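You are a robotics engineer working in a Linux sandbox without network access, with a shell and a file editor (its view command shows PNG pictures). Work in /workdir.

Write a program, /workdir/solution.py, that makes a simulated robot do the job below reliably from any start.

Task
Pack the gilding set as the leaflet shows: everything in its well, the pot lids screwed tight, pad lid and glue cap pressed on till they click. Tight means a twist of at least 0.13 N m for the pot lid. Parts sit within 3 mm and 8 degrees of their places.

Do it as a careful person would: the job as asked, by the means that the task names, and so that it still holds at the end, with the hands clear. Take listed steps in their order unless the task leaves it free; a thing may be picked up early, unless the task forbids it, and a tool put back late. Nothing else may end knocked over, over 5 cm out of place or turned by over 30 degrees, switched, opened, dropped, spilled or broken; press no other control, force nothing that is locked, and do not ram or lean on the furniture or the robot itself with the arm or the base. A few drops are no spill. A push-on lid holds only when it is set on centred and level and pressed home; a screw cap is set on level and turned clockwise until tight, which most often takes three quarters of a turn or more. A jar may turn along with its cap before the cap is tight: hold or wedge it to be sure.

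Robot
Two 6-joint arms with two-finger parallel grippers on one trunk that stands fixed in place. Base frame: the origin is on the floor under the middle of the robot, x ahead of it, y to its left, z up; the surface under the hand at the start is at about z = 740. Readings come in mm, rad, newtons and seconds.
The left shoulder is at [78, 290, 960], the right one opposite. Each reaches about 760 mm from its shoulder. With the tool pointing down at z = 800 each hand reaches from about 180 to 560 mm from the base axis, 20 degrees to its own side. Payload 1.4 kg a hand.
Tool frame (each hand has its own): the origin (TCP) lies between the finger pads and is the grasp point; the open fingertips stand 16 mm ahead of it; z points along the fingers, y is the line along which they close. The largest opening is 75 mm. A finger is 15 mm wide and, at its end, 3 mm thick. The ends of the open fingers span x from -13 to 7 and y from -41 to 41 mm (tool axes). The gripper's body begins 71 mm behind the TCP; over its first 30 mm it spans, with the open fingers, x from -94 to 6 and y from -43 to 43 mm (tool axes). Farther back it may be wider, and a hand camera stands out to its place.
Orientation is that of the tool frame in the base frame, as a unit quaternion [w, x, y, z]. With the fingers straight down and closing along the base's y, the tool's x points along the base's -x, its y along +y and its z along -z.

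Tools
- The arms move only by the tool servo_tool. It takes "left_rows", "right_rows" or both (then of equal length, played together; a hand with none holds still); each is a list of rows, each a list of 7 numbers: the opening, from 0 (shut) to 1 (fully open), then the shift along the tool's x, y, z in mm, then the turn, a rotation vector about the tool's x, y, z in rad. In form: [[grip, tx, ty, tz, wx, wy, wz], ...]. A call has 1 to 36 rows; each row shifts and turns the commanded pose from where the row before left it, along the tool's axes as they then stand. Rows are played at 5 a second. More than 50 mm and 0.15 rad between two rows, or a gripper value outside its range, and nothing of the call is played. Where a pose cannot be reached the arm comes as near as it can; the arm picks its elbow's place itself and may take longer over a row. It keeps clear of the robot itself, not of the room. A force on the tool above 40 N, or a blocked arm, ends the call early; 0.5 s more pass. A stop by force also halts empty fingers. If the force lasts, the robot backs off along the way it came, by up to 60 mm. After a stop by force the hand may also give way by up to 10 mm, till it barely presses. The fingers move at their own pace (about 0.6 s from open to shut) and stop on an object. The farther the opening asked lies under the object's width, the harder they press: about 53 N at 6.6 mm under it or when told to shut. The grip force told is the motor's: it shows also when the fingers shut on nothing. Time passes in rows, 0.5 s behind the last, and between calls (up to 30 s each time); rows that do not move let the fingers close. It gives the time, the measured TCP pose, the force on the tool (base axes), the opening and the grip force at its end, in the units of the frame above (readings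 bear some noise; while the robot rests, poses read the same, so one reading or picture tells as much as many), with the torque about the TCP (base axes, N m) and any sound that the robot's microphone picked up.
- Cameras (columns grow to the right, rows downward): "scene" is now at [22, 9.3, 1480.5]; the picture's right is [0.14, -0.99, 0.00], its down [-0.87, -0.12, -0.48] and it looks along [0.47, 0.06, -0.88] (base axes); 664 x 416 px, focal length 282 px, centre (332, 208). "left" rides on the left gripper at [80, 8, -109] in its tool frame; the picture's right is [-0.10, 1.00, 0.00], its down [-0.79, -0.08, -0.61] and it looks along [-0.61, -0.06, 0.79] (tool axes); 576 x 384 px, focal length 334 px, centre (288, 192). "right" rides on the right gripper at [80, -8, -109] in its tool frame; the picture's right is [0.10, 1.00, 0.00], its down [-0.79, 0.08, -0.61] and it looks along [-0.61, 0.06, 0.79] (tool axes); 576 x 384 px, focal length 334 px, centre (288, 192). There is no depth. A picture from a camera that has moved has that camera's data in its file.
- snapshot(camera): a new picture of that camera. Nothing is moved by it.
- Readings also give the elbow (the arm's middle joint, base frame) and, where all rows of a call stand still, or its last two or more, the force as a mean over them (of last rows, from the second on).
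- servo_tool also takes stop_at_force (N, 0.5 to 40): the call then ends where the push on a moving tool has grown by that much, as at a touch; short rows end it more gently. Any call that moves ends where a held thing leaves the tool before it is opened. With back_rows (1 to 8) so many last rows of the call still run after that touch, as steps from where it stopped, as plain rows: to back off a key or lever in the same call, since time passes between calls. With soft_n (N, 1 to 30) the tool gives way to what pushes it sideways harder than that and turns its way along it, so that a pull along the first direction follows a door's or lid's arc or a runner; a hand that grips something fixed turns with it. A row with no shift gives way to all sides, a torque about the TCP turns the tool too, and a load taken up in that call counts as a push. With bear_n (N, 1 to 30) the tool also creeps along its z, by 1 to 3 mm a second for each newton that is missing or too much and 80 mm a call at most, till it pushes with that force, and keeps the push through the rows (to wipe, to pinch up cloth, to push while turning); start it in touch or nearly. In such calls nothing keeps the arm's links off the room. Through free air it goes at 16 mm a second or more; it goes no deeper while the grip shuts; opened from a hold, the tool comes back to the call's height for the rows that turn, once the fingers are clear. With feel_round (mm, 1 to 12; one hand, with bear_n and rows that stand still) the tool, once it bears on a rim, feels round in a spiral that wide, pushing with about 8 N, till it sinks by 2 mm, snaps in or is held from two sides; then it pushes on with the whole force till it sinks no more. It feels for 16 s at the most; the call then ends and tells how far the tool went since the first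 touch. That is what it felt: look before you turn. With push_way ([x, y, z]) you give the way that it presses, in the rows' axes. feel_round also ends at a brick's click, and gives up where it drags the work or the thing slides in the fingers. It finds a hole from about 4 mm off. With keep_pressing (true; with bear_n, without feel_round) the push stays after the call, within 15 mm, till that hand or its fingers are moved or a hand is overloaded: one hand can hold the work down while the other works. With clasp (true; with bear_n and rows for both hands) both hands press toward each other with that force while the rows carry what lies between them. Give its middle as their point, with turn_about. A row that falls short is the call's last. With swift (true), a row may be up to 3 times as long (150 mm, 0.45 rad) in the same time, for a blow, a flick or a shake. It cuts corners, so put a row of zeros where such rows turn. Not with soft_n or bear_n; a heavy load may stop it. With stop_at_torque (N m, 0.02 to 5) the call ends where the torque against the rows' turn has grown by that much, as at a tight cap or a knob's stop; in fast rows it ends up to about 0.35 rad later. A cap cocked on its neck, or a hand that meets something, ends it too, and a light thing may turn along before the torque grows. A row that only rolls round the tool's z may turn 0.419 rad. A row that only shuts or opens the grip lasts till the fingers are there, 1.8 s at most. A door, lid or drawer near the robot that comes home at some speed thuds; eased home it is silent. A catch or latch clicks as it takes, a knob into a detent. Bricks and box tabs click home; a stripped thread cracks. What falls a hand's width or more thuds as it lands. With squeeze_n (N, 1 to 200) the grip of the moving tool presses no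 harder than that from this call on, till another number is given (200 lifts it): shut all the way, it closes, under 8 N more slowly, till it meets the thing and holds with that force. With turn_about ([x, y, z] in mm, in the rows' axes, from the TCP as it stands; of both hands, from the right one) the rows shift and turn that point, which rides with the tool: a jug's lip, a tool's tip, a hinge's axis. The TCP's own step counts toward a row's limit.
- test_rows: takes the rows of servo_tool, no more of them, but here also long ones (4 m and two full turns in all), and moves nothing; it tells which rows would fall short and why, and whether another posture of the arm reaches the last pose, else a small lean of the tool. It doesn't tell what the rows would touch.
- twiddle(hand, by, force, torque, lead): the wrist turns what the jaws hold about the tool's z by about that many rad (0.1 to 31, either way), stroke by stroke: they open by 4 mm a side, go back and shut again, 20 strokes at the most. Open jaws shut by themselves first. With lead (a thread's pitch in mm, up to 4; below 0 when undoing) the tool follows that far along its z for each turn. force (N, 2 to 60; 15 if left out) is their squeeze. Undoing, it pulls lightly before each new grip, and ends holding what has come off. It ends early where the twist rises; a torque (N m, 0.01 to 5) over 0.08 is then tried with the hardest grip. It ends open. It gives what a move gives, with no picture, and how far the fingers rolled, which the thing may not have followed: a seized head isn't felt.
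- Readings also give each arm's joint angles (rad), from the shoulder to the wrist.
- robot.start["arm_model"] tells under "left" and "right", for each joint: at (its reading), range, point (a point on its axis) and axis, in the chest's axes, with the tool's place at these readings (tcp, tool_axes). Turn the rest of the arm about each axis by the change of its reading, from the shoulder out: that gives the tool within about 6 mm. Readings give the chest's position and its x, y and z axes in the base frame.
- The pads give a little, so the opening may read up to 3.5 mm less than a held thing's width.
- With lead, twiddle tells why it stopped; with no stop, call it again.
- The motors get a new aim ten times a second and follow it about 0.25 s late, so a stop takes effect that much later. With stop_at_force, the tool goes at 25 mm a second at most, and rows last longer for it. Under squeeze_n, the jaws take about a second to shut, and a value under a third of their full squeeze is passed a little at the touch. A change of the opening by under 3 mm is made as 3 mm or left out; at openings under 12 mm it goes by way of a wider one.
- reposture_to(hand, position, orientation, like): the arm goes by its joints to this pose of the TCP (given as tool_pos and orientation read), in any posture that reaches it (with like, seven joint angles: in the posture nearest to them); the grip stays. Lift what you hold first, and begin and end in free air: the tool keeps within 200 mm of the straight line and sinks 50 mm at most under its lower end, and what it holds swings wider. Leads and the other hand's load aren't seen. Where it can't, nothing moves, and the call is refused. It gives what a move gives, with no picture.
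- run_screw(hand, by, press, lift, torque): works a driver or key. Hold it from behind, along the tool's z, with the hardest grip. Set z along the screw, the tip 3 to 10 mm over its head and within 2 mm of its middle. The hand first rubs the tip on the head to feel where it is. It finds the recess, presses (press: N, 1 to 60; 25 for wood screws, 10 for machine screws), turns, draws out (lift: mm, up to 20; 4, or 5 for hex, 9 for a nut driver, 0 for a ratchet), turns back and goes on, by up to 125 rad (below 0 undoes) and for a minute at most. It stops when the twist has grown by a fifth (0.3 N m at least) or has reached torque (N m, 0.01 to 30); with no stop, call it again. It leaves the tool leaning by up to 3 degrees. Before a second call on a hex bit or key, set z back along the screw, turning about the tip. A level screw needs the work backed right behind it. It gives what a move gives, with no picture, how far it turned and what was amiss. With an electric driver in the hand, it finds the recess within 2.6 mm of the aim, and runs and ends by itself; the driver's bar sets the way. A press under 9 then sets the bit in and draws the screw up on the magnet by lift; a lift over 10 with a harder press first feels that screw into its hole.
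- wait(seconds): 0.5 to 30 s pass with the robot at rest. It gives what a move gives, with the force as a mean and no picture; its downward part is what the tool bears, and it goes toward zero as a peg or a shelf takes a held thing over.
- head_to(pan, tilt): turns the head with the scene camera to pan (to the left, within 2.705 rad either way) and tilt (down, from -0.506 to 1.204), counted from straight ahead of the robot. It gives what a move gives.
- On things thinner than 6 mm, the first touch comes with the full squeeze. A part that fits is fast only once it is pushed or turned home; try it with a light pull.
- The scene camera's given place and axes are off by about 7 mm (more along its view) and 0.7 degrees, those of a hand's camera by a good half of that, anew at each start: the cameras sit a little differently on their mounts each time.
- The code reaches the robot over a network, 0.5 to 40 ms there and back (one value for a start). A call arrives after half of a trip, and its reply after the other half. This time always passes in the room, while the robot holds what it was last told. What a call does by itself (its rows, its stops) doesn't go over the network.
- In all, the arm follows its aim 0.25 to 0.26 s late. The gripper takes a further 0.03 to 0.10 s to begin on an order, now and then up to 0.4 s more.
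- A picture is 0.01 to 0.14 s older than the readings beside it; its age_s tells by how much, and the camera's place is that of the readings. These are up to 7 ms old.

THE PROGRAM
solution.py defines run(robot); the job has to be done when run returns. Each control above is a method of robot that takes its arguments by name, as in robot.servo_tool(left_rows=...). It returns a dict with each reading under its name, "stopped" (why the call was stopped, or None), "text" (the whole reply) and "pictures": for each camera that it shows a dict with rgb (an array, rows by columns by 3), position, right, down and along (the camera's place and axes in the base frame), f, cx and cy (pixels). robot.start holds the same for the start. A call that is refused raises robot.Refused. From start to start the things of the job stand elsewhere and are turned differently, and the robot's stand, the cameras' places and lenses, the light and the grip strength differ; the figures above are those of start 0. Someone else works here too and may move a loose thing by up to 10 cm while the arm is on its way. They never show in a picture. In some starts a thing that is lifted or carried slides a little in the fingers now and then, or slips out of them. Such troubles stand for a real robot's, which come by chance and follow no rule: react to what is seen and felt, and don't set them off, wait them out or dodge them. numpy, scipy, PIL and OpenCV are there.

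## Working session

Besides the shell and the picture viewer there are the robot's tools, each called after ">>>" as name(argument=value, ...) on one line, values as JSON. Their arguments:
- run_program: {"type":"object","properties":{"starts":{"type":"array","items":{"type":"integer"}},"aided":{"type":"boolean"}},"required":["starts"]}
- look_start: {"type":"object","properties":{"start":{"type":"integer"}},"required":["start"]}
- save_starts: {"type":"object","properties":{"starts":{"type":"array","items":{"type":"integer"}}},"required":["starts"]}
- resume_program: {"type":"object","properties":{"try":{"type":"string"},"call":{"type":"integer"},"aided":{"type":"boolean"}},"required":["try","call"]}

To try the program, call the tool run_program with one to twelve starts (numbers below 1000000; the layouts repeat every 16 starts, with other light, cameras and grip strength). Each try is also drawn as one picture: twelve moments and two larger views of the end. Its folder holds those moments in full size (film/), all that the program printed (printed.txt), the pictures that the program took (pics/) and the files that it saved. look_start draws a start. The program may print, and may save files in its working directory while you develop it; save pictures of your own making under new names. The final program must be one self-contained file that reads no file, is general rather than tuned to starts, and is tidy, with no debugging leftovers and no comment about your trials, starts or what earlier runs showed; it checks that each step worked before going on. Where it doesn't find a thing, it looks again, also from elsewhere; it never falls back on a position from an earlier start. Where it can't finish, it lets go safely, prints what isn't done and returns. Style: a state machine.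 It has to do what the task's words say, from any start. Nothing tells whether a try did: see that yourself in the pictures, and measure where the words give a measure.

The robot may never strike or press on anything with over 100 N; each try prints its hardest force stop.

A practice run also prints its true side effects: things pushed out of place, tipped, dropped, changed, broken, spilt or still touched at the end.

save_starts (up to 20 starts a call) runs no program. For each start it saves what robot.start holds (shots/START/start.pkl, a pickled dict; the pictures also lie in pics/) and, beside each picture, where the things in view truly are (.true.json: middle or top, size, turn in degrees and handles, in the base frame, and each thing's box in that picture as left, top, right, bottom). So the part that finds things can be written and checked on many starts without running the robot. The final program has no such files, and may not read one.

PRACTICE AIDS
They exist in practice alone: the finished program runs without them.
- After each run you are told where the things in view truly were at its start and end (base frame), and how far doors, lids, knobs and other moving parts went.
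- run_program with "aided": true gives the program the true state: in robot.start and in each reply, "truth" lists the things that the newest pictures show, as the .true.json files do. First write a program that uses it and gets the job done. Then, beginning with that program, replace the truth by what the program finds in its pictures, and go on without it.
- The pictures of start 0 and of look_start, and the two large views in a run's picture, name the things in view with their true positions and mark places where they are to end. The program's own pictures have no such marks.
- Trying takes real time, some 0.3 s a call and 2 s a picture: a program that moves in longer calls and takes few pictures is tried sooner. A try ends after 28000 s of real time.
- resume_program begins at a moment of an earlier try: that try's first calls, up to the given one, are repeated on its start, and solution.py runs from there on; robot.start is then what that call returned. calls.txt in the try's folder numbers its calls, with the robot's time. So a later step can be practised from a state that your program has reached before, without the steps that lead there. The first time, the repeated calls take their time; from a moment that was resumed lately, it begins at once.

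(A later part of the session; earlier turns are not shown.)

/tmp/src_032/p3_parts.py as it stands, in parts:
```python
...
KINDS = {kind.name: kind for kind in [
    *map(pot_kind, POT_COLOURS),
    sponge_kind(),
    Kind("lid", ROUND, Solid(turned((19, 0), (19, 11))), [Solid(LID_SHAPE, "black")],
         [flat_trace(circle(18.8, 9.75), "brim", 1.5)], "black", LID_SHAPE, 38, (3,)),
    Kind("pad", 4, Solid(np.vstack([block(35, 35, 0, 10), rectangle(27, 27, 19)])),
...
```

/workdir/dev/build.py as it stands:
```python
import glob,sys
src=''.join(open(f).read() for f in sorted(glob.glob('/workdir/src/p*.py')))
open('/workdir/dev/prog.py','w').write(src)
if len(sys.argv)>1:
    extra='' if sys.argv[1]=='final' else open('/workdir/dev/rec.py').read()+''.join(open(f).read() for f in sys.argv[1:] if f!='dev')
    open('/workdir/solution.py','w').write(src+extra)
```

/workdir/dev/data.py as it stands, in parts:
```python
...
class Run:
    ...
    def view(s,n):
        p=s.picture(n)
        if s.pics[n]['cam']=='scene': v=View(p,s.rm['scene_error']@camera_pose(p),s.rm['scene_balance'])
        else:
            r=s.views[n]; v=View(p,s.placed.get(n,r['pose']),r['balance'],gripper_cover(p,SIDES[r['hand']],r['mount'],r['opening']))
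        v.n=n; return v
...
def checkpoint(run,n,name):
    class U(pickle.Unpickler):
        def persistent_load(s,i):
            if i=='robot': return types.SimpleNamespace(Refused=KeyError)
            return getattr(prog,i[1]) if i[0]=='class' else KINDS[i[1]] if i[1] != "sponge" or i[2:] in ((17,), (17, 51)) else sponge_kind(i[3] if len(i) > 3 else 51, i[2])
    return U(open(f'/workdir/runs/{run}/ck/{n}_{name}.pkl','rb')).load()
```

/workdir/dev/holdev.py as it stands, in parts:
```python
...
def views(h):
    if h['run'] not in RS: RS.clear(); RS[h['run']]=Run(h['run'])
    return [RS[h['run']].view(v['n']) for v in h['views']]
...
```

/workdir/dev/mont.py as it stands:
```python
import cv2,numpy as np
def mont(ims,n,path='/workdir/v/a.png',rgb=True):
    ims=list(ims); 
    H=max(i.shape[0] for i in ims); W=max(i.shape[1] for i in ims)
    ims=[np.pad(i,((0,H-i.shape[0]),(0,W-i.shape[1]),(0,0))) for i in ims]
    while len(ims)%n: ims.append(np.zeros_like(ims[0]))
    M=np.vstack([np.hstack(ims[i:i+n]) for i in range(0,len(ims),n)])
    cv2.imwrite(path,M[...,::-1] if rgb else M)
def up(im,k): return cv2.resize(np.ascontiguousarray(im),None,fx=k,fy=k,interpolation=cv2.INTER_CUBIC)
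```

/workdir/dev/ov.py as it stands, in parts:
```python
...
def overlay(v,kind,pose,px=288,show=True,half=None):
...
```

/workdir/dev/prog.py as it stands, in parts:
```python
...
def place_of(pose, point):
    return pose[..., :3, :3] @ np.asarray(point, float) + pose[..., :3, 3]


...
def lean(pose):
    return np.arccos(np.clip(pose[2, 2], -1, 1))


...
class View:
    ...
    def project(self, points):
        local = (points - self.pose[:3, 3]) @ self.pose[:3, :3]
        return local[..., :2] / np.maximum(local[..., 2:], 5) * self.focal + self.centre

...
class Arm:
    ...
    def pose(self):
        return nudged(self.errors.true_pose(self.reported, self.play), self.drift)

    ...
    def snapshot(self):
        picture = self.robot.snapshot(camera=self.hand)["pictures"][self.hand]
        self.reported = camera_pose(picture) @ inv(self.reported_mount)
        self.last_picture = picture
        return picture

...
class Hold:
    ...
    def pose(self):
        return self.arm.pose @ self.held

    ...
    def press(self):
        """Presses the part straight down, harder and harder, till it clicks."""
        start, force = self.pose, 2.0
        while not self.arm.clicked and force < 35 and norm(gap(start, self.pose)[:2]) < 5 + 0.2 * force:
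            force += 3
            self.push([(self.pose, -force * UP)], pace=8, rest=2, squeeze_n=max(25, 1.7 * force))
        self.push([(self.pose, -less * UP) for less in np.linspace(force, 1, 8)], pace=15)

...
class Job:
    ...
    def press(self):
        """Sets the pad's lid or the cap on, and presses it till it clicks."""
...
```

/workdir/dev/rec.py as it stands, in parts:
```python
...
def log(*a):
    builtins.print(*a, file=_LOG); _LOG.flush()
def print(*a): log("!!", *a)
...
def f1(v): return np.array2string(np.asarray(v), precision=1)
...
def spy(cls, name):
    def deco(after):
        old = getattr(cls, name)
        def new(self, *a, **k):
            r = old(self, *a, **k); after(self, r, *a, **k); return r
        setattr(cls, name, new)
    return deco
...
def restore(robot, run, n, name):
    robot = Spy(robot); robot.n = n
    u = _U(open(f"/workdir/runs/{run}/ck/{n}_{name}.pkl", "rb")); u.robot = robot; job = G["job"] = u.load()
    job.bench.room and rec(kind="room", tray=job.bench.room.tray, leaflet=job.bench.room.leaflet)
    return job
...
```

```bash
cd /workdir; L=runs/032_start84/log.txt; sed -n '/^COVER \[407\]/,$p' $L | grep -E '^[A-Z!]|again|plan|gripped' | cut -c1-150 | head -90
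```

```text
COVER [407] t757 real845 lid onto the magenta pot
!! COVER: the lid does not go on
RECOVER [458] t847 real1003 lid onto the magenta pot
CHOOSE [475] t869 real1035 lid onto the magenta pot
CHECK_BASE [475] t869 real1035 lid onto the magenta pot
CHOOSE [484] t898 real1052 lid onto the magenta pot
INSPECT [484] t898 real1052 lid onto the magenta pot
   again lid v486 drift [ 1.5  1.  -0.7 -0.   0.5  0.1] r0.81 moved 7 est-true [-0.7 -2.5 -4.7] tilt 25/21 yaw -29/-24
   plan left final True w 38/53 pitch -0 z 19 to [477.3 207.2 776.5] margins 9.2 8.5
PICK [488] t908 real1059 lid onto the magenta pot
   gripped 36.6 off plan [ 0.9 -0.   0.  -0.   0.5 -2. ]
COVER [497] t920 real1070 lid onto the magenta pot
!! COVER: the lid does not go on
RECOVER [543] t1006 real1218 lid onto the magenta pot
CHOOSE [556] t1021 real1237 lid onto the magenta pot
CHECK_BASE [556] t1021 real1237 lid onto the magenta pot
CHOOSE [564] t1039 real1248 lid onto the magenta pot
INSPECT [564] t1039 real1248 lid onto the magenta pot
   again lid v566 drift [ 1.5  0.3  0.1 -0.2  0.2  0.1] None est-true [ 2.2  2.5 -0.2] tilt 25/20 yaw 174/-24
   again lid v568 drift [ 0.2 -2.1  0.3 -0.1 -0.2 -0.2] r0.60 moved 2 est-true [ 2.3  1.4 -1.9] tilt 23/20 yaw 174/-24
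   again lid v570 drift [ 2.2 -0.1 -1.3 -0.2  0.3  0.1] r0.72 moved 2 est-true [ 0.7  0.2 -1.6] tilt 20/20 yaw 174/-24
   plan left final True w 38/53 pitch -10 z 20 to [477.3 207.2 776.5] margins 6.7 7.4
PICK [573] t1062 real1263 lid onto the magenta pot
   gripped 37.0 off plan [-0.9  0.  -1.9 -0.   0.5  0. ]
COVER [581] t1070 real1272 lid onto the magenta pot
!! COVER: the lid does not go on
RECOVER [623] t1150 real1423 lid onto the magenta pot
CHOOSE [638] t1170 real1447 lid onto the magenta pot
CHECK_BASE [638] t1170 real1447 lid onto the magenta pot
CHOOSE [646] t1191 real1461 lid onto the magenta pot
INSPECT [646] t1191 real1461 lid onto the magenta pot
   again lid v648 drift [ 1.3  0.8 -0.8 -0.1  0.6  0. ] r0.94 moved 3 est-true [ 0.4 -0.8 -2.9] tilt 25/22 yaw 176/-24
   plan left final True w 38/53 pitch 0 z 19 to [477.3 207.2 776.5] margins 4.6 8.5
PICK [650] t1201 real1468 lid onto the magenta pot
   gripped 36.6 off plan [-1.9 -0.  -1.4  0.   0.6  0.3]
COVER [658] t1212 real1478 lid onto the magenta pot
!! COVER: the lid does not go on
RECOVER [704] t1302 real1645 lid onto the magenta pot
CHOOSE [719] t1322 real1676 lid onto the magenta pot
CHECK_BASE [719] t1322 real1676 lid onto the magenta pot
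CHOOSE [728] t1346 real1701 lid onto the magenta pot
INSPECT [728] t1346 real1701 lid onto the magenta pot
   again lid v730 drift [ 1.5 -0.  -0.8 -0.1  0.6 -0. ] r0.94 moved 2 est-true [ 0.8 -1.4 -2.7] tilt 26/21 yaw 176/-25
   plan left final True w 38/53 pitch 10 z 20 to [477.3 207.2 776.5] margins 8.0 11.2
PICK [732] t1355 real1713 lid onto the magenta pot
   gripped 36.6 off plan [-0.1 -0.  -0.3 -0.3  0.  -1.5]
COVER [741] t1367 real1731 lid onto the magenta pot
!! COVER: the lid does not go on
RECOVER [785] t1456 real1906 lid onto the magenta pot
CHOOSE [802] t1478 real1934 lid onto the magenta pot
CHECK_BASE [802] t1478 real1934 lid onto the magenta pot
CHOOSE [810] t1495 real1947 lid onto the magenta pot
INSPECT [810] t1495 real1947 lid onto the magenta pot
   again lid v812 drift [ 1.  -0.7 -1.   0.   0.6 -0.2] r0.94 moved 3 est-true [ 0.3 -1.3 -2.9] tilt 25/21 yaw 174/-23
   plan left final True w 38/53 pitch 0 z 19 to [477.3 207.2 776.5] margins 9.6 7.4
PICK [814] t1503 real1954 lid onto the magenta pot
   gripped 36.6 off plan [-0.3 -0.  -0.8  0.  -0.5 -0.5]
COVER [824] t1516 real1970 lid onto the magenta pot
!! COVER: the lid does not go on
RECOVER [869] t1600 real2123 lid onto the magenta pot
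CHOOSE [886] t1621 real2149 lid onto the magenta pot
CHECK_BASE [886] t1621 real2149 lid onto the magenta pot
CHOOSE [895] t1644 real2165 lid onto the magenta pot
INSPECT [895] t1644 real2165 lid onto the magenta pot
   again lid v897 drift [ 1.5 -0.6 -0.4  0.1  0.4 -0.1] r0.94 moved 5 est-true [ 0.8 -1.5 -2.1] tilt 27/23 yaw 176/-24
   plan left final True w 38/53 pitch -0 z 19 to [477.3 207.2 776.5] margins 8.1 9.1
PICK [899] t1651 real2172 lid onto the magenta pot
   gripped 37.0 off plan [-0.3  0.   0.3 -0.  -0.   0.4]
COVER [910] t1665 real2184 lid onto the magenta pot
SCREW [923] t1681 real2210 lid onto the magenta pot
CHECK [946] t1712 real2246 lid onto the magenta pot
CHOOSE [947] t1712 real2246 lid onto the magenta pot
INSPECT [947] t1712 real2247 lid onto the gold pot
   again lid v949 drift [-0.3 -0.3 -0.7  0.1 -0.4 -0.2] None est-true [-0.7  1.4  0.5] tilt 0/0 yaw 0/-90
   again lid v951 drift [ 0.6 -0.7 -0.3 -0.2 -0.   0. ] r1.00 moved 1 est-true [-0.4  0.3  0.4] tilt 0/0 yaw 0/-90
   plan left final True w 38/53 pitch -0 z 19 to [477.3 138.8 776.5] margins 8.9 7.4
PICK [951] t1724 real2255 lid onto the gold pot
   gripped 37.0 off plan [-0.7  0.  -1.  -0.  -0.1  0.4]
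COVER [960] t1734 real2265 lid onto the gold pot
SCREW [972] t1753 real2294 lid onto the gold pot
CHECK [1022] t1835 real2406 lid onto the gold pot
CHOOSE [1023] t1835 real2407 lid onto the gold pot
INSPECT [1023] t1835 real2407 lid onto the blue pot
   again lid v1025 unplaced drift [0. 0. 0. 0. 0. 0.] r0.90 moved 2 est-true [3.  0.2 0.5] tilt 0/0 yaw 0/159
   plan None
!! lid onto the blue pot: no way to grip it
!! GIVING UP
FINISH [1025] t1840 real2410 lid onto the blue pot
!! Not done: lid onto the blue pot
!! Not done: lid onto the green pot
```

```bash
cd /workdir; L=runs/032_start74/log.txt; grep -n -B3 -A5 'pad lid onto the pad: no way' $L | cut -c1-170; n=$(grep -n '!! PRESS: stopped' $L | cut -d: -f1); sed -n "$((n-24)),$((n+30))p" $L | cut -c1-230
```

```text
394-INSPECT [772] t1229 real1429 pad lid onto the pad
395-   again pad lid v774 drift [ 0.1  0.3  0.2 -0.  -0.3  0. ] r1.11 moved 1 est-true [ 0.4 -0.8 -2.5] tilt 1/0 yaw -90/-180
396-   plan None
397:!! pad lid onto the pad: no way to grip it
398-CHOOSE [774] t1231 real1432 pad lid onto the pad
399-INSPECT [774] t1231 real1432 pad lid onto the pad
400-   again pad lid v776 drift [-0.2  0.7  0.3 -0.1 -0.1  0. ] r1.12 moved 3 est-true [-1.2 -0.9  0. ] tilt 1/0 yaw -0/-180
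401-   plan left final True w 35/50 pitch 10 z 20 to [490.5 141.3 772.6] margins 12.2 6.5
402-PICK [776] t1234 real1434 pad lid onto the pad
   plan right final True w 16/31 pitch -38 z 21 to [490.1  14.7 798. ] margins 11.6 4.9
PICK [1033] t1623 real1983 cap onto the dropper
   keep cap v1035 drift [ 0.6 -2.1 -0.4  0.   0.1 -0.3] True r0.97 est-true [ 2.  -3.7 -0.9] tilt 91/90 yaw -78/10
   keep cap v1038 drift [ 1.  -4.8 -1.   0.2 -0.  -0.4] True r0.95 est-true [ 2.6 -5.9 -1.3] tilt 90/90 yaw -74/10
   gripped 14.8 off plan [-0.4  0.  -0.5  0.  -0.3 -0. ]
   watch cap v1044 drift [ 1.1 -5.2 -0.9 -0.2  0.1 -0.5] s0.80 n25 moved [ 0.4  0.1  0.2  0.  -0.1  0. ] est-true [ 5.2 -6.5 -0.2] tilt 89/89 yaw -74/-36
PRESS [1044] t1636 real1993 cap onto the dropper
   watch cap v1046 drift [ 0.6  0.1  0.1  0.1 -0.4 -0.1] s0.97 n30 moved [ 3.8  0.1 -5.3  0.  -0.   0. ] 
   watch cap v1048 drift [ 0.8  0.3  0.4  0.1 -0.5 -0. ] s0.91 n29 moved [-0.   0.3 -0.   0.  -0.   0. ] 
   watch cap v1050 drift [ 0.9  0.5  0.2 -0.  -0.3  0.1] s0.94 n32 moved [ 0.   0.2  0.  -0.  -0.  -0. ] 
     push [1051] [-0.  -0.  -0.3] err [-0.6 -0.4 14.3 -0.   0.1  0.2] F [-0.3 -1.   1.1] T [ 0.   -0.02  0.03] w 14.8
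     push [1052] [-0.  -0.  -0.7] err [ 0.6 -1.4  3.7 -0.2 -0.2  0.1] F [5.9 8.6 0.3] T [-0.01  0.05 -0.03] w 14.8
     push [1053] [-0.  -0.  -2.5] err [-0.7 -0.4  1.9 -0.1 -0.2  0.1] F [-0.7 -2.   3.5] T [0.01 0.01 0.02] w 14.8
     push [1054] [-0. -0. -5.] err [-1.1  0.7  0.1  0.1 -0.3  0.3] F [0.5 1.9 5.5] T [ 0.03  0.1  -0.01] w 14.8
     push [1055] [-0. -0. -8.] err [-2.4  1.5 -1.6  0.2 -0.2  0.3] F [ 0.2 -0.9  9.2] T [ 0.    0.03 -0.04] w 14.8
     push [1056] [ -0.  -0. -11.] err [-3.   1.7 -3.6  0.3 -0.2  0.4] F [-0.4 -0.5 10.5] T [ 0.01 -0.02  0.01] w 14.8
     push [1057] [ -0.  -0. -14.] err [-3.9  2.5 -5.2  0.4 -0.2  0.6] F [ 0.1  0.7 15.3] T [-0.02  0.13 -0.02] w 14.8
     push [1058] [ -0.  -0. -17.] err [-4.4  3.  -6.6  0.4  0.   0.7] F [-0.6  0.2 17. ] T [-0.1   0.05  0.01] w 14.8
     push [1059] [ -0.  -0. -20.] err [-5.3  2.2 -8.9  0.5  0.4  0.7] F [ 1.1 -0.8 20.6] T [-0.09  0.   -0.03] w 14.4
     push [1060] [ -0.  -0. -23.] err [ -6.1   2.6 -11.1   0.5   0.6   0.6] F [ 0.3  1.7 24.7] T [-0.1  -0.02 -0.03] w 14.4
     push [1061] [ -0.  -0. -26.] err [ -7.1   2.5 -14.9   0.5   1.    0.6] F [-0.5 -0.1 25.7] T [-0.08 -0.09 -0.06] w 14.4
     push [1062] [ -0.  -0. -29.] err [ -9.7   3.7 -19.1   0.5   1.3   0.8] F [ 0.2 -1.5 28.8] T [-0.18 -0.18  0.02] w 14.4
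     push [1063] [ -0.  -0. -32.] err [-10.1   5.  -20.8   0.8   1.3   1. ] F [ 2.4  3.1 32.1] T [-0.17 -0.01 -0.04] w 14.4
  [1064 1669.3] servo_tool {'squeeze_n': 59.5} STOP: stopped in row 5 (right hand): the arm was blocked; the commanded pose is now the measured one | stops so far: 1 / stopped in row 5 (right hand): the arm was blocked; the comman
!! PRESS: stopped in row 5 (right hand): the arm was blocked; the commanded pose is now the measured one
RECOVER [1064] t1669 real2055 cap onto the dropper
  [1065 1670.9] servo_tool {} STOP: None | stops so far: 1
  [1066 1672.2] servo_tool {} STOP: None | stops so far: 1
  [1067 1673.0] reposture_to {'hand': 'right', 'position': [469.79999999999995, 47.799999999999905, 842.6], 'orientation': [0.03801918551986367, 0.9114599475946233, -0.24912571564331637, 0.3251640866830435], 'like': [0.95766457821
  [1068 1679.6] servo_tool {} STOP: None | stops so far: 1
   watch cap v1069 drift [ 0.9 -2.8 -0.4  0.   0.  -0.2] s0.84 n27 moved [ 0.  -0.3  0.   0.   0.   0. ] est-true [-2.4 -6.6 -0.1] tilt 90/90 yaw -74/149
  [1070 1681.0] servo_tool {} STOP: None | stops so far: 1
   watch cap v1071 drift [ 1.4 -5.1 -1.   0.2  0.  -0.4] s0.87 n27 moved [ 0.  -0.1  0.   0.   0.   0. ] est-true [-1.3 -7.5 -1.4] tilt 90/90 yaw -74/-71
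  [1072 1682.1] servo_tool {} STOP: None | stops so far: 1
  [1073 1683.0] servo_tool {} STOP: None | stops so far: 1
  [1074 1684.0] servo_tool {} STOP: None | stops so far: 1
  [1075 1684.9] servo_tool {} STOP: None | stops so far: 1
  [1076 1686.5] servo_tool {} STOP: None | stops so far: 1
     push [1076] [-0.  -0.  -1.5] err [  58.  -337.5  -62.7  107.4  -13.2 -100.6] F [-1.5  0.   1.6] T [0.06 0.05 0.03] w 14.4
  [1077 1687.6] servo_tool {} STOP: None | stops so far: 1
     push [1077] [-0.  -0.  -0.4] err [  58.3 -337.1  -61.8  107.3  -13.  -100.8] F [-0.4  0.4 -0.9] T [-0.02  0.    0.01] w 14.4
  [1078 1688.8] servo_tool {'squeeze_n': 200} STOP: None | stops so far: 1
  [1079 1690.5] servo_tool {} STOP: None | stops so far: 1
  [1080 1691.6] servo_tool {'squeeze_n': 200} STOP: None | stops so far: 1
  [1081 1693.0] servo_tool {} STOP: None | stops so far: 1
  [1082 1693.7] reposture_to {'hand': 'right', 'position': [552.5, -313.09999999999997, 871.3999999999999], 'orientation': [0.47015564728314063, -0.14304735651380662, 0.8702881130560265, 0.033010928426263075], 'like': [-0.09287295
CHOOSE [1082] t1694 real2088 cap onto the dropper
CHECK_BASE [1082] t1694 real2088 cap onto the dropper
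  [1083 1698.1] servo_tool {} STOP: None | stops so far: 1
   sits dropper v1084 drift [ 0.7 -0.3 -0.3  0.1 -0.1  0.2] None [r0.31 e1.7 [-0.3 -0.2 -0. ] 0] [r0.31 e1.7 [ 0.2 -0.6 -2.4] 8] [r0.33 e1.9 [-0.1  0.1  4.7] 2] [r0.45 e3.3 [-1.2  0.7 12.6] 1] est-true [-14.2  -0.3   4. ] tilt 0/6
  [1085 1704.2] servo_tool {} STOP: None | stops so far: 1
  [1086 1710.3] servo_tool {} STOP: None | stops so far: 1
   sits dropper v1087 drift [ 0.8  0.4 -0.4  0.1  0.3  0.2] None [r0.32 e1.8 [-0.2  0.3 -0. ] 0] [r0.32 e1.8 [ 0.4  2.2 -0.3] 12] [r0.35 e2.0 [-1.3 -2.5  2.6] 3] [r0.41 e2.8 [ 0.7  3.2 14. ] 2] est-true [-14.2  -0.3   4. ] tilt 0/
  [1088 1718.4] servo_tool {} STOP: None | stops so far: 1
  [1089 1719.2] servo_tool {} STOP: None | stops so far: 1
```

```bash
cd /workdir; L=runs/032_start71/log.txt; sed -n '/^INSPECT.*cap onto/,$p' $L | grep -E '^[IPS!]|again|plan|gripped|tri ' | cut -c1-170 | head -50
```

```text
INSPECT [970] t1572 real2019 cap onto the dropper
   again cap v972 drift [-0.9  0.   0.6  0.1 -0.3  0. ] r0.97 moved 2 
   plan None
!! cap onto the dropper: no way to grip it
INSPECT [977] t1590 real2037 cap onto the dropper
   again cap v980 drift [-0.3 -1.2  0.2  0.1 -0.3 -0.1] r0.91 moved 0 est-true [2.6 0.  0.1] tilt 89/90 yaw 80/170
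   plan None
!! cap onto the dropper: no way to grip it
INSPECT [985] t1621 real2062 cap onto the dropper
   again cap v988 drift [-0.2 -1.2  0.4  0.  -0.3 -0.1] r0.93 moved 0 est-true [ 2.4 -0.1  0.1] tilt 89/90 yaw 80/170
   plan None
!! cap onto the dropper: no way to grip it
INSPECT [993] t1652 real2086 cap onto the dropper
   again cap v996 drift [ 0.3 -1.6  0.3  0.1 -0.3 -0.1] r0.90 moved 1 est-true [ 1.8 -0.2  0.1] tilt 89/90 yaw 81/170
   plan right final False w 16/37 pitch 132 z 5 to [364.6 130.3 759. ] margins 3.6 12.0
PICK [1001] t1683 real2109 cap onto the dropper
   gripped 15.1 off plan [ -2.3  -4.5  -1.6 -18.   -0.  -16.2]
SET_DOWN [1011] t1707 real2126 cap onto the dropper
INSPECT [1023] t1723 real2145 cap onto the dropper
   again cap v1026 drift [ 1.   1.1  1.  -0.1  0.1  0.4] r1.04 moved 3 
   plan left final True w 16/31 pitch -45 z 28 to [487.4  28.9 798. ] margins 6.9 6.3
PICK [1031] t1747 real2161 cap onto the dropper
   gripped 15.0 off plan [ 0.2  0.  -0.5 -0.1  0.2  0.1]
PRESS [1043] t1765 real2178 cap onto the dropper
```

```bash
cd /workdir/dev; cat fv.py; grep -n 'INSPECT.*cap onto' -A8 ../runs/032_start74/log.txt | head -14 | cut -c1-190; ./py fv.py 032_start74 1035f 1038f 1044f 1046f 1050f 1069f
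```

```text
# fv.py run n n n ... : overlays of the fits at these views (suffix r = raw too)
from ov import *
import sys
R=Run(sys.argv[1]); ims=[]
for a in sys.argv[2:]:
    n=int(a.rstrip('rf')); v=R.view(n)
    if a.endswith('f'): ims.append(np.clip(v.rgb,0,255).astype(np.uint8)); continue
    f=[f for f in R.fits if f['n']==n][-1]; k=KINDS[f['name']]; k=k if k.width==f['width'] else sponge_kind(width=f['width'])
    if a.endswith('r'): ims.append(overlay(v,k,f['pose'],260,False,half=42))
    ims.append(overlay(v,k,f['pose'],260,half=42)); cv2.putText(ims[-1],str(n),(3,14),0,.5,(255,255,0))
mont(ims,3 if any(a.endswith('f') for a in sys.argv[2:]) else 6)
578:INSPECT [1027] t1610 real1974 cap onto the dropper
579-   again cap v1029 drift [-0.2  1.8  0.3 -0.2  0.1 -0. ] r1.04 moved 2 est-true [ 1.6 -1.1  0.1] tilt 90/90 yaw 102/10
580-   plan right final True w 16/31 pitch -38 z 21 to [490.1  14.7 798. ] margins 11.6 4.9
581-PICK [1033] t1623 real1983 cap onto the dropper
582-   keep cap v1035 drift [ 0.6 -2.1 -0.4  0.   0.1 -0.3] True r0.97 est-true [ 2.  -3.7 -0.9] tilt 91/90 yaw -78/10
583-   keep cap v1038 drift [ 1.  -4.8 -1.   0.2 -0.  -0.4] True r0.95 est-true [ 2.6 -5.9 -1.3] tilt 90/90 yaw -74/10
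584-   gripped 14.8 off plan [-0.4  0.  -0.5  0.  -0.3 -0. ]
585-   watch cap v1044 drift [ 1.1 -5.2 -0.9 -0.2  0.1 -0.5] s0.80 n25 moved [ 0.4  0.1  0.2  0.  -0.1  0. ] est-true [ 5.2 -6.5 -0.2] tilt 89/89 yaw -74/-36
586-PRESS [1044] t1636 real1993 cap onto the dropper
```

View /workdir/v/a.png

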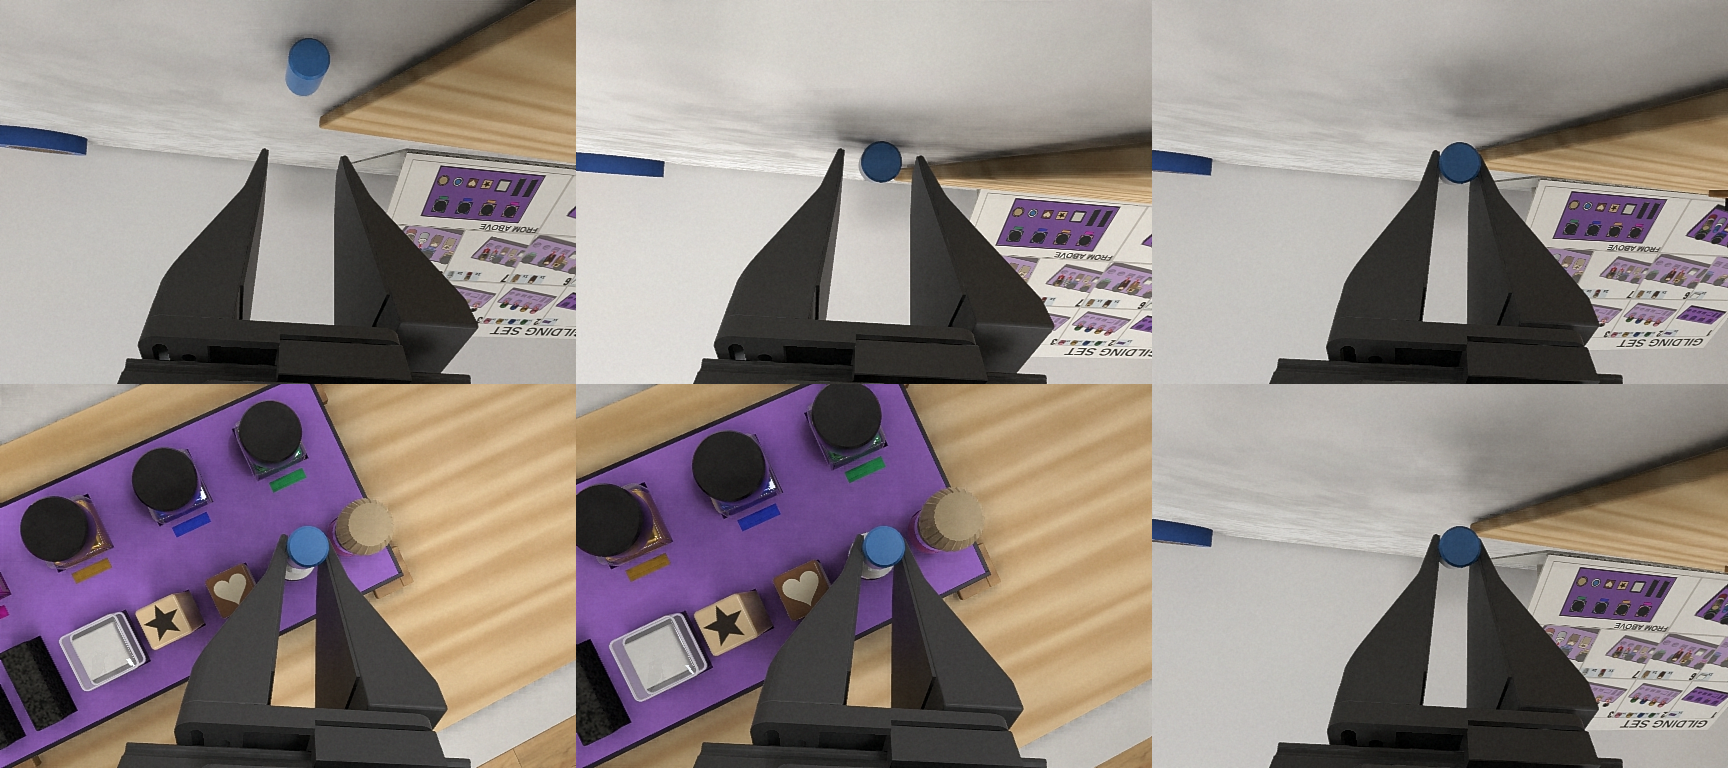

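```bash
cd /workdir/dev; cat ov.py | head -30; cat > t1.py <<'E'
from ov import *
R=Run('032_start74'); job=checkpoint('032_start74',1044,'press')
goal=job.goal(job.step.base); ims=[]
for n in (1046,1048,1050):
    v=R.view(n); f=[f for f in R.fits if f['n']==n][-1]
    ims+= [overlay(v,KINDS['dropper'],goal,390,False,half=35),overlay(v,KINDS['dropper'],goal,390,half=35),overlay(v,KINDS['cap'],f['pose'],390,half=35)]
    print(n,f['pose'][:3,3]-goal[:3,3], 57.3*lean(f['pose']), [(t['name'],t['centre'],t['tilt']) for t in R.pics[n]['truth'] if 'drop' in t['name']])
for n in sorted(R.pics):
    if 1020<n<1095: print(n,[(t['name'][:8],t['centre'],t['tilt']) for t in R.pics[n]['truth'] or [] if 'drop' in t['name']])
mont(ims,3)
E
./py t1.py; grep -n '"cap"\|"dropper"' ../src/p3_parts.py
```

```text
from data import *
from mont import *
NAMES={'pot lid':'lid','set sponge':'sponge','felt glue pad':'pad','glue pad lid':'pad lid','new star stamp':'star','new heart stamp':'heart','stubby dusting brush':'brush','tacky glue dropper':'dropper','dropper cap':'cap',**{f'{c} flake pot':f'{c} pot' for c in('magenta','gold','blue','green')}}
def overlay(v,kind,pose,px=288,show=True,half=None):
    c=v.project(place_of(pose,(0,0,kind.size[2]/2))); d=norm(v.pose[:3,3]-pose[:3,3])
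    r=int((half or (norm(kind.size)*.55))*v.focal/d); k=px/(2*r)
    M=np.array([[-k,0,px/2+k*c[0]],[0,-k,px/2+k*c[1]]]); im=cv2.warpAffine(np.clip(v.rgb,0,255).astype(np.uint8),M,(px,px),flags=cv2.INTER_CUBIC)
    if show:
        o=kind.outline(v,pose)
        if len(o.points):
          t,n,w,seen=match_edges(v,pose,o,1.5); P=v.project(apply(pose,o.points))
          for p,q,ww,s in zip(P,t,w,seen):
            a=M@[*p,1]; cv2.circle(im,(int(a[0]*4),int(a[1]*4)),4,(90,90,255) if not s else (0,255,0) if ww>.5 and norm(p-q)<1 else (255,0,0),-1,cv2.LINE_AA,2)
    return im
def truth_poses(t,kind):
    c=t.get('world',t['centre']); y=t.get('wyaw',np.radians(t['yaw']))
    if t['tilt']<3: return [upright(*c,y+k*np.pi/2)@shift(z=-kind.size[2]/2) for k in range(4 if kind.symmetry<4 else 1)]
    P=[]
    for a in np.arange(0,6.28,.2618 if t['tilt']>60 else np.pi/2):
        if t['tilt']>60: P.append(upright(*c,a)@spin(1,np.radians(t['tilt']))@shift(z=-kind.size[2]/2))
        else: P.append(upright(*c,a)@spin(1,np.radians(t['tilt']))@spin(2,y-a)@shift(z=-kind.size[2]/2))
    return P
class Crop(View):
    def __init__(s,o):
        s.rgb=o['rgb'].astype(np.float32); s.pose=o['pose']; s.focal=o['f']; s.centre=o['centre']; s.open=o['open'].astype(np.float32)
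        s.maps=colour_maps(s.rgb,o['level'])
1046 [ 0.94  0.27 82.28] 0.29007437942121433 [('tacky glue dropper', [498.0, 19.0, 786.0], 0)]
1048 [ 2.14  1.48 73.37] 0.5323558869895582 [('tacky glue dropper', [498.0, 19.0, 786.0], 0)]
1050 [ 0.11  0.   62.98] 0.21648022546448098 [('tacky glue dropper', [498.0, 19.0, 786.0], 0)]
1027 [('tacky gl', [498.0, 19.0, 786.0], 0), ('dropper ', [555.0, -313.0, 748.0], 90)]
1029 [('tacky gl', [498.0, 19.0, 786.0], 0), ('dropper ', [555.0, -313.0, 748.0], 90)]
1031 [('tacky gl', [498.0, 19.0, 786.0], 0), ('dropper ', [555.0, -313.0, 748.0], 90)]
1033 [('tacky gl', [498.0, 19.0, 786.0], 0), ('dropper ', [555.0, -313.0, 748.0], 90)]
1035 [('tacky gl', [498.0, 19.0, 786.0], 0), ('dropper ', [555.0, -313.0, 748.0], 90)]
1038 [('tacky gl', [498.0, 19.0, 786.0], 0), ('dropper ', [555.0, -313.0, 748.0], 90)]
1044 [('tacky gl', [498.0, 19.0, 786.0], 0), ('dropper ', [553.0, -313.0, 762.0], 89)]
1046 [('tacky gl', [498.0, 19.0, 786.0], 0)]
1048 [('tacky gl', [498.0, 19.0, 786.0], 0)]
1050 [('tacky gl', [498.0, 19.0, 786.0], 0)]
1069 [('tacky gl', [511.0, 18.0, 782.0], 62), ('dropper ', [564.0, -314.0, 771.0], 90)]
1071 [('tacky gl', [511.0, 18.0, 782.0], 62), ('dropper ', [560.0, -316.0, 750.0], 90)]
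1084 [('tacky gl', [511.0, 18.0, 782.0], 62), ('dropper ', [560.0, -314.0, 748.0], 90)]
1087 [('tacky gl', [511.0, 18.0, 782.0], 62)]
1090 [('tacky gl', [511.0, 18.0, 782.0], 62)]
1093 [('tacky gl', [511.0, 18.0, 782.0], 62), ('dropper ', [560.0, -314.0, 748.0], 90)]
74:        self.banded = self.name in ("brush", "dropper")  # their colour is a band that may not show
142:    Kind("dropper", ROUND, Solid(turned((12, 0), (12, 38), (2, 60))),
145:    Kind("cap", ROUND, Solid(turned((8, 0), (8, 22))), [Solid(CAP_SHAPE, "sky")], [], "sky", CAP_SHAPE, 16, (5, 12))]}
```

View /workdir/v/a.png

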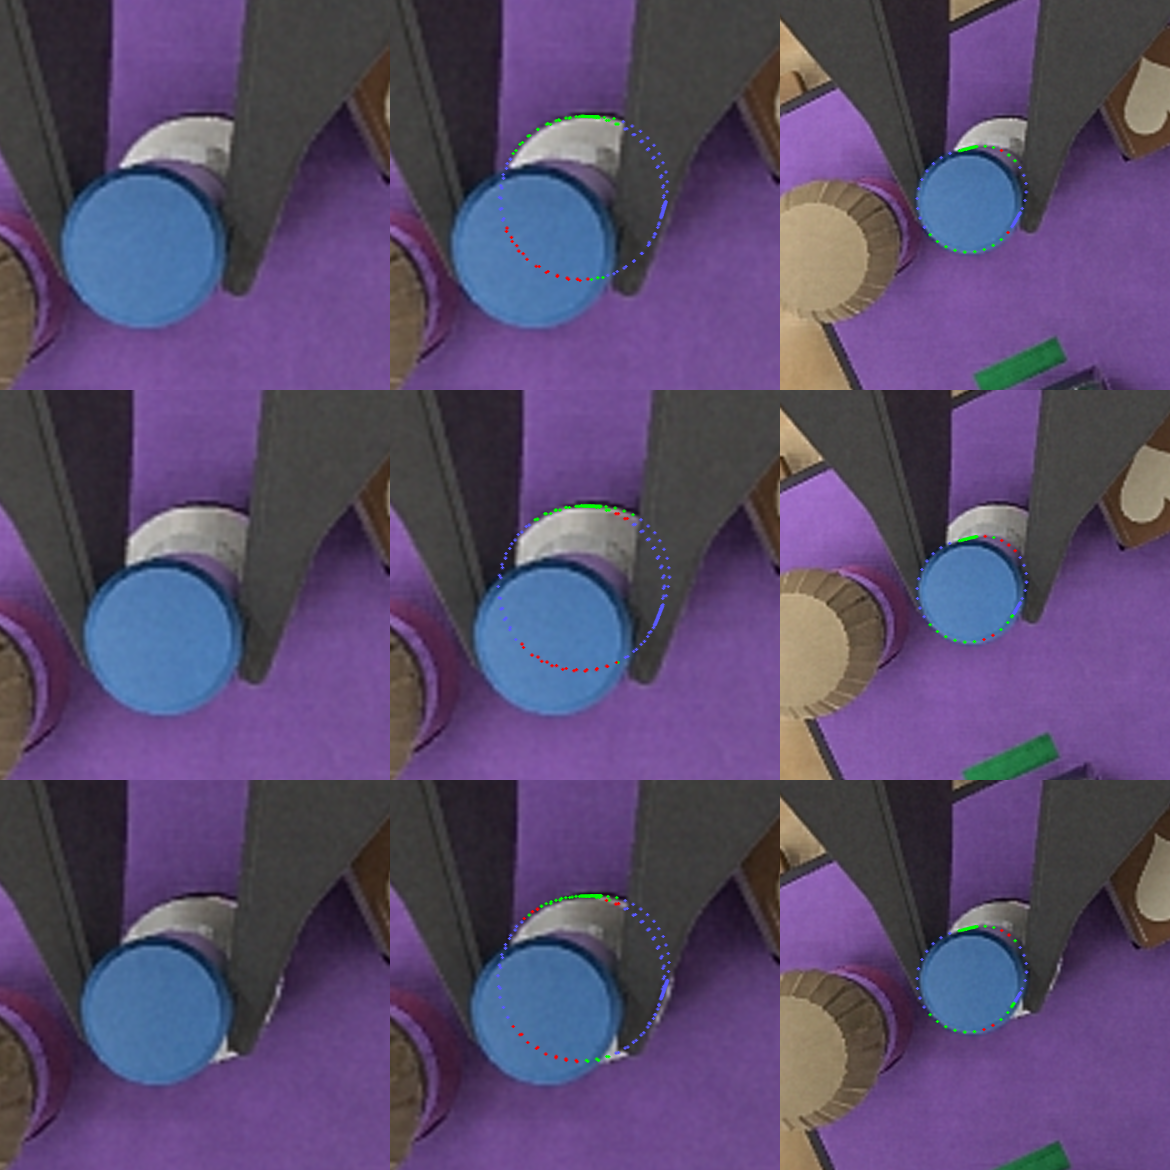

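```bash
cd /workdir/dev; grep -n 'CAP_SHAPE' ../src/p3_parts.py | head -2; cat > t1.py <<'E'
from ov import *
R=Run('032_start74')
for n in (1035,1038,1044,1046,1048,1050,1069,1071):
    v=R.view(n); f=[f for f in R.fits if f['n']==n][-1]
    top=place_of(f['pose'],(0,0,22)); c=v.project(top); loc=place_of(inv(v.pose),top)
    b=v.rgb[...,2]-v.rgb[...,0]
    x,y=int(c[0]),int(c[1]); w=b[y-30:y+30,x-30:x+30]; 
    g=cv2.resize(w,None,fx=8,fy=8,interpolation=cv2.INTER_CUBIC); lvl=np.median(g[200:280,200:280])
    G=cv2.resize(v.rgb[y-30:y+30,x-30:x+30,1]-v.rgb[y-30:y+30,x-30:x+30,0],None,fx=8,fy=8,interpolation=cv2.INTER_CUBIC)
    out=[]
    for th in (.25,.5,.75):
        m=(G>th*np.median(G[200:280,200:280])).astype(np.uint8); cs=max(cv2.findContours(m,cv2.RETR_EXTERNAL,cv2.CHAIN_APPROX_NONE)[0],key=len); out.append(np.sqrt(cv2.contourArea(cs)/np.pi)/8)
    tool=v.pose@inv(R.views[n]['mount'])
    print(n,np.array(out),'expected',8*v.focal/loc[2],'held mid',place_of(inv(tool)@f['pose'],(0,0,11)),'cam',v.pose[:3,3])
E
./py t1.py; for s in 71 73 76 78 79 80 81 82 83 85; do echo == $s; sed -n '/^INSPECT.*cap onto/,$p' ../runs/032_start$s/log.txt | grep -E 'plan .*final True|watch cap|push' | tail -n +1 | awk '/plan/{print $0; next} /watch/{i=index($0," s0."); if(!i) i=index($0," s1."); printf "%s | ", substr($0,i,42); next} /push/{i=index($0,"err"); printf "%s; ", substr($0,i+4,18)}' | cut -c1-520; echo; done
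```

```text
122:CAP_SHAPE = turned((7.75, 0), (7.75, 20.9), (6.75, 21.9))
145:    Kind("cap", ROUND, Solid(turned((8, 0), (8, 22))), [Solid(CAP_SHAPE, "sky")], [], "sky", CAP_SHAPE, 16, (5, 12))]}
1035 [23.54 22.78 21.77] expected 20.793127735653574 held mid [33.93 -2.44 34.76] cam [ 415.72 -360.79  799.25]
1038 [20.2  19.41 18.46] expected 20.27624609457119 held mid [ 0.86  0.37 13.22] cam [ 413.47 -365.58  757.91]
1044 [20.82 20.08 19.25] expected 20.23951047692992 held mid [-0.03  0.11 12.83] cam [ 417.9  -376.11  776.96]
1046 [20.91 20.3  19.45] expected 21.28984558455831 held mid [3.79 0.19 7.52] cam [486.56  34.15 985.08]
1048 [20.93 20.28 19.47] expected 21.286172605265914 held mid [3.76 0.47 7.5 ] cam [487.07  35.64 976.14]
1050 [21.02 20.34 19.44] expected 21.28481929997715 held mid [3.78 0.65 7.52] cam [486.31  35.33 965.65]
1069 [20.84 20.11 19.28] expected 21.288306831954685 held mid [3.82 0.38 7.54] cam [ 427.52 -375.92  784.02]
1071 [20.92 20.   18.85] expected 21.28996519110469 held mid [3.84 0.26 7.55] cam [ 423.98 -377.22  761.87]
== 71
 s0.75 n18 moved [-0.3 -0.4  0.3  0.   0.1 |  s0.58 n14 moved [-0.  0. -0.  0.  0.  0.] |  s0.79 n19 moved [-0.1 -0.2 -0.   0.  -0.  | [-0.8 -1.5  0.5 -0; [-0.6 -1.3  1.5 -0;    plan left final True w 16/31 pitch -45 z 28 to [487.4  28.9 798. ] margins 6.9 6.3
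 s1.04 n25 moved [-1.2 -0.2 -0.8 -0.  -0.3 |  s1.00 n24 moved [ 0.1 -0.   0.1  0.  -0.1 |  s0.96 n23 moved [ 0.  -0.   0.   0.  -0.1 |  s0.92 n22 moved [ 0.  -0.   0.   0.  -0.1 | [-2.  -0.  10.6  0; [-0.4  1.1 -0.6  0; [-0.1  1.  -2.1  0; [-0.4  1.1 -4.3  0; [-0.8  0.8 -5.9  0; [-2.4  1.2 -7.6  0; [-2.9  1.7 -8.9  0; [ -2.6   2.2 -11.3; [-1.3 -0.1 -3.6 -0; [-0.7 -0.1 -2.7 -0; 

== 73
   plan right final True w 16/31 pitch -45 z 21 to [444.5  13.1 798. ] margins 6.3 5.4
 s0.85 n19 moved [ 1.7  0.1  1.2  0.  -0.4 |  s0.69 n15 moved [ 0.2  0.1  0.2  0.  -0.  |  s0.98 n21 moved [ 2.  -0.1 -3.4 -0.  -0.1 |  s0.76 n16 moved [-0.  -0.  -0.  -0.  -0.1 | [-1.7 -1.7 10.8 -0; [ 0.3 -1.2  3.5 -0; [-0.2 -1.   2.5 -0; [-0.4 -0.8  1.5 -0; [-0.8 -0.9  0.3 -0; [-1.4 -1.4 -0.7 -1; [-2.3 -0.9 -1.9 -1; [-3.  -0.9 -2.7 -1; [-3.3 -0.5 -4.3 -1; [-0.2 -0.8  1.8 -1; [-0.3 -0.6  2.3 -1; 

== 76
   plan right final True w 16/31 pitch -38 z 21 to [506.  -90.1 798. ] margins 3.4 6.0
 s0.87 n27 moved [-0.2  0.1 -0.1 -0.   0.4 |  s0.94 n29 moved [ 0.   0.1  0.  -0.  -0.  |  s0.94 n29 moved [-0.   0.1 -0.  -0.  -0.1 |  s0.90 n28 moved [-0.   0.1 -0.  -0.  -0.  | [ 0.3 -0.1 18.9  0; [ 1.3 -0.   5.8  0; [ 1.1  0.3  4.2  0; [-1.7  0.7  2.   0; [-2.8  0.9  0.5  0; [-3.2 -0.2 -0.8  1; [-4.3 -0.2 -1.8  1; [-5.2  0.5 -3.2  1; [-4.6  1.8 -4.6  1; [-2.3  0.1  2.1  1; [-0.9 -0.1  3.6  1; 

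== 78
   plan left final True w 16/31 pitch -45 z 21 to [393.1 -81.2 798. ] margins 12.5 6.8
 s1.00 n22 moved [-1.1  0.  -0.7 -0.  -0.1 |  s0.89 n20 moved [ 0.2 -0.   0.1 -0.  -0.  |  s0.91 n21 moved [-0.1  0.1 -0.  -0.  -0.1 |  s0.74 n18 moved [ 0.   0.1  0.  -0.  -0.  | [-0.3  0.6 13.5 -0; [-0.8  0.9  2.9 -0; [-0.2  1.   2.3  0; [-0.9  1.7  0.4  0; [-1.6  1.7 -1.1  0; [-2.   1.9 -2.3  0; [-3.1  2.8 -3.2  0; [-3.1  3.3 -4.8  0; [-2.2  1.   1.  -0; [-1.1  1.4  1.4 -0; 

== 79
 s0.96 n26 moved [ 0.1 -0.1  0.1  0.  -0.1 |  s0.81 n23 moved [-0.  -0.1 -0.   0.  -0.  |  s0.92 n27 moved [ 0.2 -0.1  0.1  0.  -0.  | [ 0.1 -1.5  1.4  0; [ 0.2 -1.2  1.8  0;    plan right final True w 16/31 pitch -0 z 21 to [392.9 -80.1 798. ] margins 14.1 8.9
 s1.00 n21 moved [-0.1  0.1 -0.1 -0.   0.1 |  s0.95 n20 moved [ 0.1  0.1  0.  -0.   0.  |  s0.95 n20 moved [-0.  0. -0. -0.  0.  0.] |  s0.95 n20 moved [ 0.1 -0.   0.  -0.   0.  | [ 0.   0.8 15.5  0; [ 1.  -0.7  3.  -0; [ 0.3 -0.6  1.8 -0; [ 0.4 -1.1  1.4 -0; [ 0.2 -1.   0.8 -0; [ 0.2 -1.5  0.1 -0; [-0.1 -1.6 -0.5 -0; [-0.2 -1.7 -1.  -0; [-0.4 -1.6 -2.7 -0; [-0.5 -0.1  0.7 -0; [-0.9  0.4  1.1  0; 

== 80
 s1.00 n26 moved [ 0.1  0.1  0.  -0.  -0.1 |  s1.00 n26 moved [-0.  0. -0. -0. -0.  0.] |  s1.00 n26 moved [ 0. -0.  0. -0. -0. -0.] | [-2.  -1.4 -1.2 -0; [-2.  -1.5 -1.  -0;    plan left final True w 16/31 pitch -38 z 21 to [437.5 -30.  798. ] margins 11.8 4.0
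 s0.84 n26 moved [-0.3 -0.1 -0.2  0.   0.  |  s0.97 n29 moved [ 0.2 -0.2  0.1  0.   0.  |  s0.94 n29 moved [-0.  -0.2 -0.   0.   0.  |  s1.00 n31 moved [ 0.  -0.1  0.   0.  -0.  | [-0.4  1.3 13.8  0; [-0.2  0.2  3.2  0; [ 0.3 -0.1  2.   0; [ 0.2  0.7  1.   0; [-0.2  1.5 -0.7  0; [-0.4  1.8 -1.7  0; [-0.5  2.1 -2.6  1; [-1.5  2.3 -3.5  1; [-3.2  1.4 -5.9  1; [-2.  -2.   1.   0; [-1.2 -2.2  1.8 -0; 

== 81
 s0.83 n20 moved [ 0.3 -0.1  0.2  0.  -0.4 |  s1.00 n25 moved [ 0.1  0.1  0.   0.  -0.1 |  s1.00 n25 moved [ 0.   0.1  0.   0.  -0.1 | [-1.5 -1.4 -1.  -0; [-1.9 -1.5 -0.9 -0;    plan right final True w 16/31 pitch -52 z 20 to [455.1 -72.1 798. ] margins 5.5 9.0
   plan right final True w 16/31 pitch -60 z 25 to [455.1 -72.1 798. ] margins 5.8 7.1
 s1.05 n20 moved [-0.4  0.  -0.3  0.  -0.2 |  s0.82 n16 moved [ 0.1  0.1  0.   0.  -0.  |  s1.00 n19 moved [-0.  0. -0.  0. -0.  0.] |  s1.00 n19 moved [-0. -0. -0.  0. -0.  0.] | [-0.8  0.9 12.9  0; [-0.2  2.2  1.6  0; [-1.3  1.7  0.3  0; [-1.7  3.2 -1.4 -0; [-2.1  3.5 -2.6 -0; [-2.4  3.3 -3.7 -0; [-2.6  3.9 -5.1 -0; [-1.6  4.  -0.3 -1; [-1.1  4.3  0.  -1; 

== 82
   plan right final True w 16/31 pitch -45 z 21 to [441.5  13.1 798. ] margins 4.6 6.7
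 s1.00 n20 moved [ 0.2  0.1  0.1  0.  -0.4 |  s0.95 n19 moved [ 0.   0.1  0.   0.  -0.1 |  s0.60 n12 moved [ 0.2  0.1  0.1 -0.  -0.  |  s0.60 n12 moved [-0.  0. -0.  0. -0.  0.] | [ 0.4  1.8 19.7  0; [-0.2  2.7  6.6  0; [ 0.2  0.7  5.5 -0; [-1.7  1.3 -0.3  0; [-2.5  1.4 -1.9  0; [-2.8  2.1 -3.8  0; [-3.2  1.9 -4.7  0; [-3.5  2.2 -6.   0; [-3.8  2.1 -7.6 -0; [-1.5  2.3 -1.7 -0; [ 0.   3.  -1.1 -0; 

== 83
   plan right final True w 16/31 pitch -38 z 21 to [440.  -44.7 798. ] margins 4.6 7.3
 s1.00 n32 moved [-0.1  0.1 -0.1 -0.   0.1 |  s1.00 n32 moved [ 0.1  0.2  0.  -0.  -0.  |  s0.97 n31 moved [-0.  0. -0. -0. -0. -0.] |  s1.00 n32 moved [-0.   0.1 -0.  -0.  -0.  | [-0.4  0.6 15.3 -0; [-0.9  1.1  1.5 -0; [-0.2  1.1  0.5 -0; [-0.6  1.7 -0.7 -0; [-1.2  2.  -1.9 -0; [-1.   2.5 -2.8 -0; [-1.7  2.4 -4.  -0; [-2.1  2.5 -5.8 -0; [ 0.1  1.1 -0.6 -1; [ 0.5  2.   0.6 -1; 

== 85
   plan right final True w 16/31 pitch -38 z 21 to [511.3  23.3 798. ] margins 4.6 4.3
 s0.96 n28 moved [-0.7  0.1 -0.5 -0.  -0.1 |  s1.00 n30 moved [ 0.1  0.3  0.1 -0.  -0.  |  s1.00 n31 moved [ 0.   0.2  0.  -0.   0.  |  s1.00 n31 moved [-0.   0.1 -0.  -0.   0.  | [ 0.1  0.2 14.8 -0; [ 0.5 -1.3  1.2 -0; [-0.8 -1.  -0.2 -0; [-1.  -1.1 -1.9 -0; [-1.6 -0.5 -3.3 -0; [-2.8 -0.2 -4.8 -0; [-1.2 -1.3 -0.9 -0; [-0.6 -1.3 -0.7 -0; 
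```

```bash
cd /workdir/dev; cat > x_d1.py <<'E'
def _tr(arm):
    arm.robot.snapshot(camera=arm.hand); return [(t["name"][:8], t["centre"], t["tilt"]) for t in arm.robot.truth if "drop" in t["name"]]
@spy(Hold, "push")
def _(self, r, *a, **k): log("        truth", _tr(self.arm), f1(self.pose[:3,3]), f1(self.arm.pose[:3,3]))
@spy(Hold, "watch")
def _(self, r, *a, **k): log("        truth", [(t["name"][:8], t["centre"], t["tilt"]) for t in self.arm.robot.truth if "drop" in t["name"]], f1(self.pose[:3,3]))
def run(robot):
    job = restore(robot, "032_start74", 1044, "press")
    job.robot.head_to(pan=2.0, tilt=0.0); job.robot.snapshot(camera="scene"); job.robot.snapshot(camera="left")
    try: job.press()
    except Mishap as e: log("!!", e)
    log(_tr(job.bench.arms[1]))
E
python build.py /workdir/dev/x_d1.py; sed -n '1040,1046p' ../runs/032_start74/calls.txt | cut -c1-120
```

```text
1040 1632.1 s servo_tool
1041 1633.0 s servo_tool
1042 1635.2 s servo_tool
1043 1636.3 s servo_tool
1044 1636.3 s snapshot
1045 1642.8 s servo_tool
1046 1642.8 s snapshot
```

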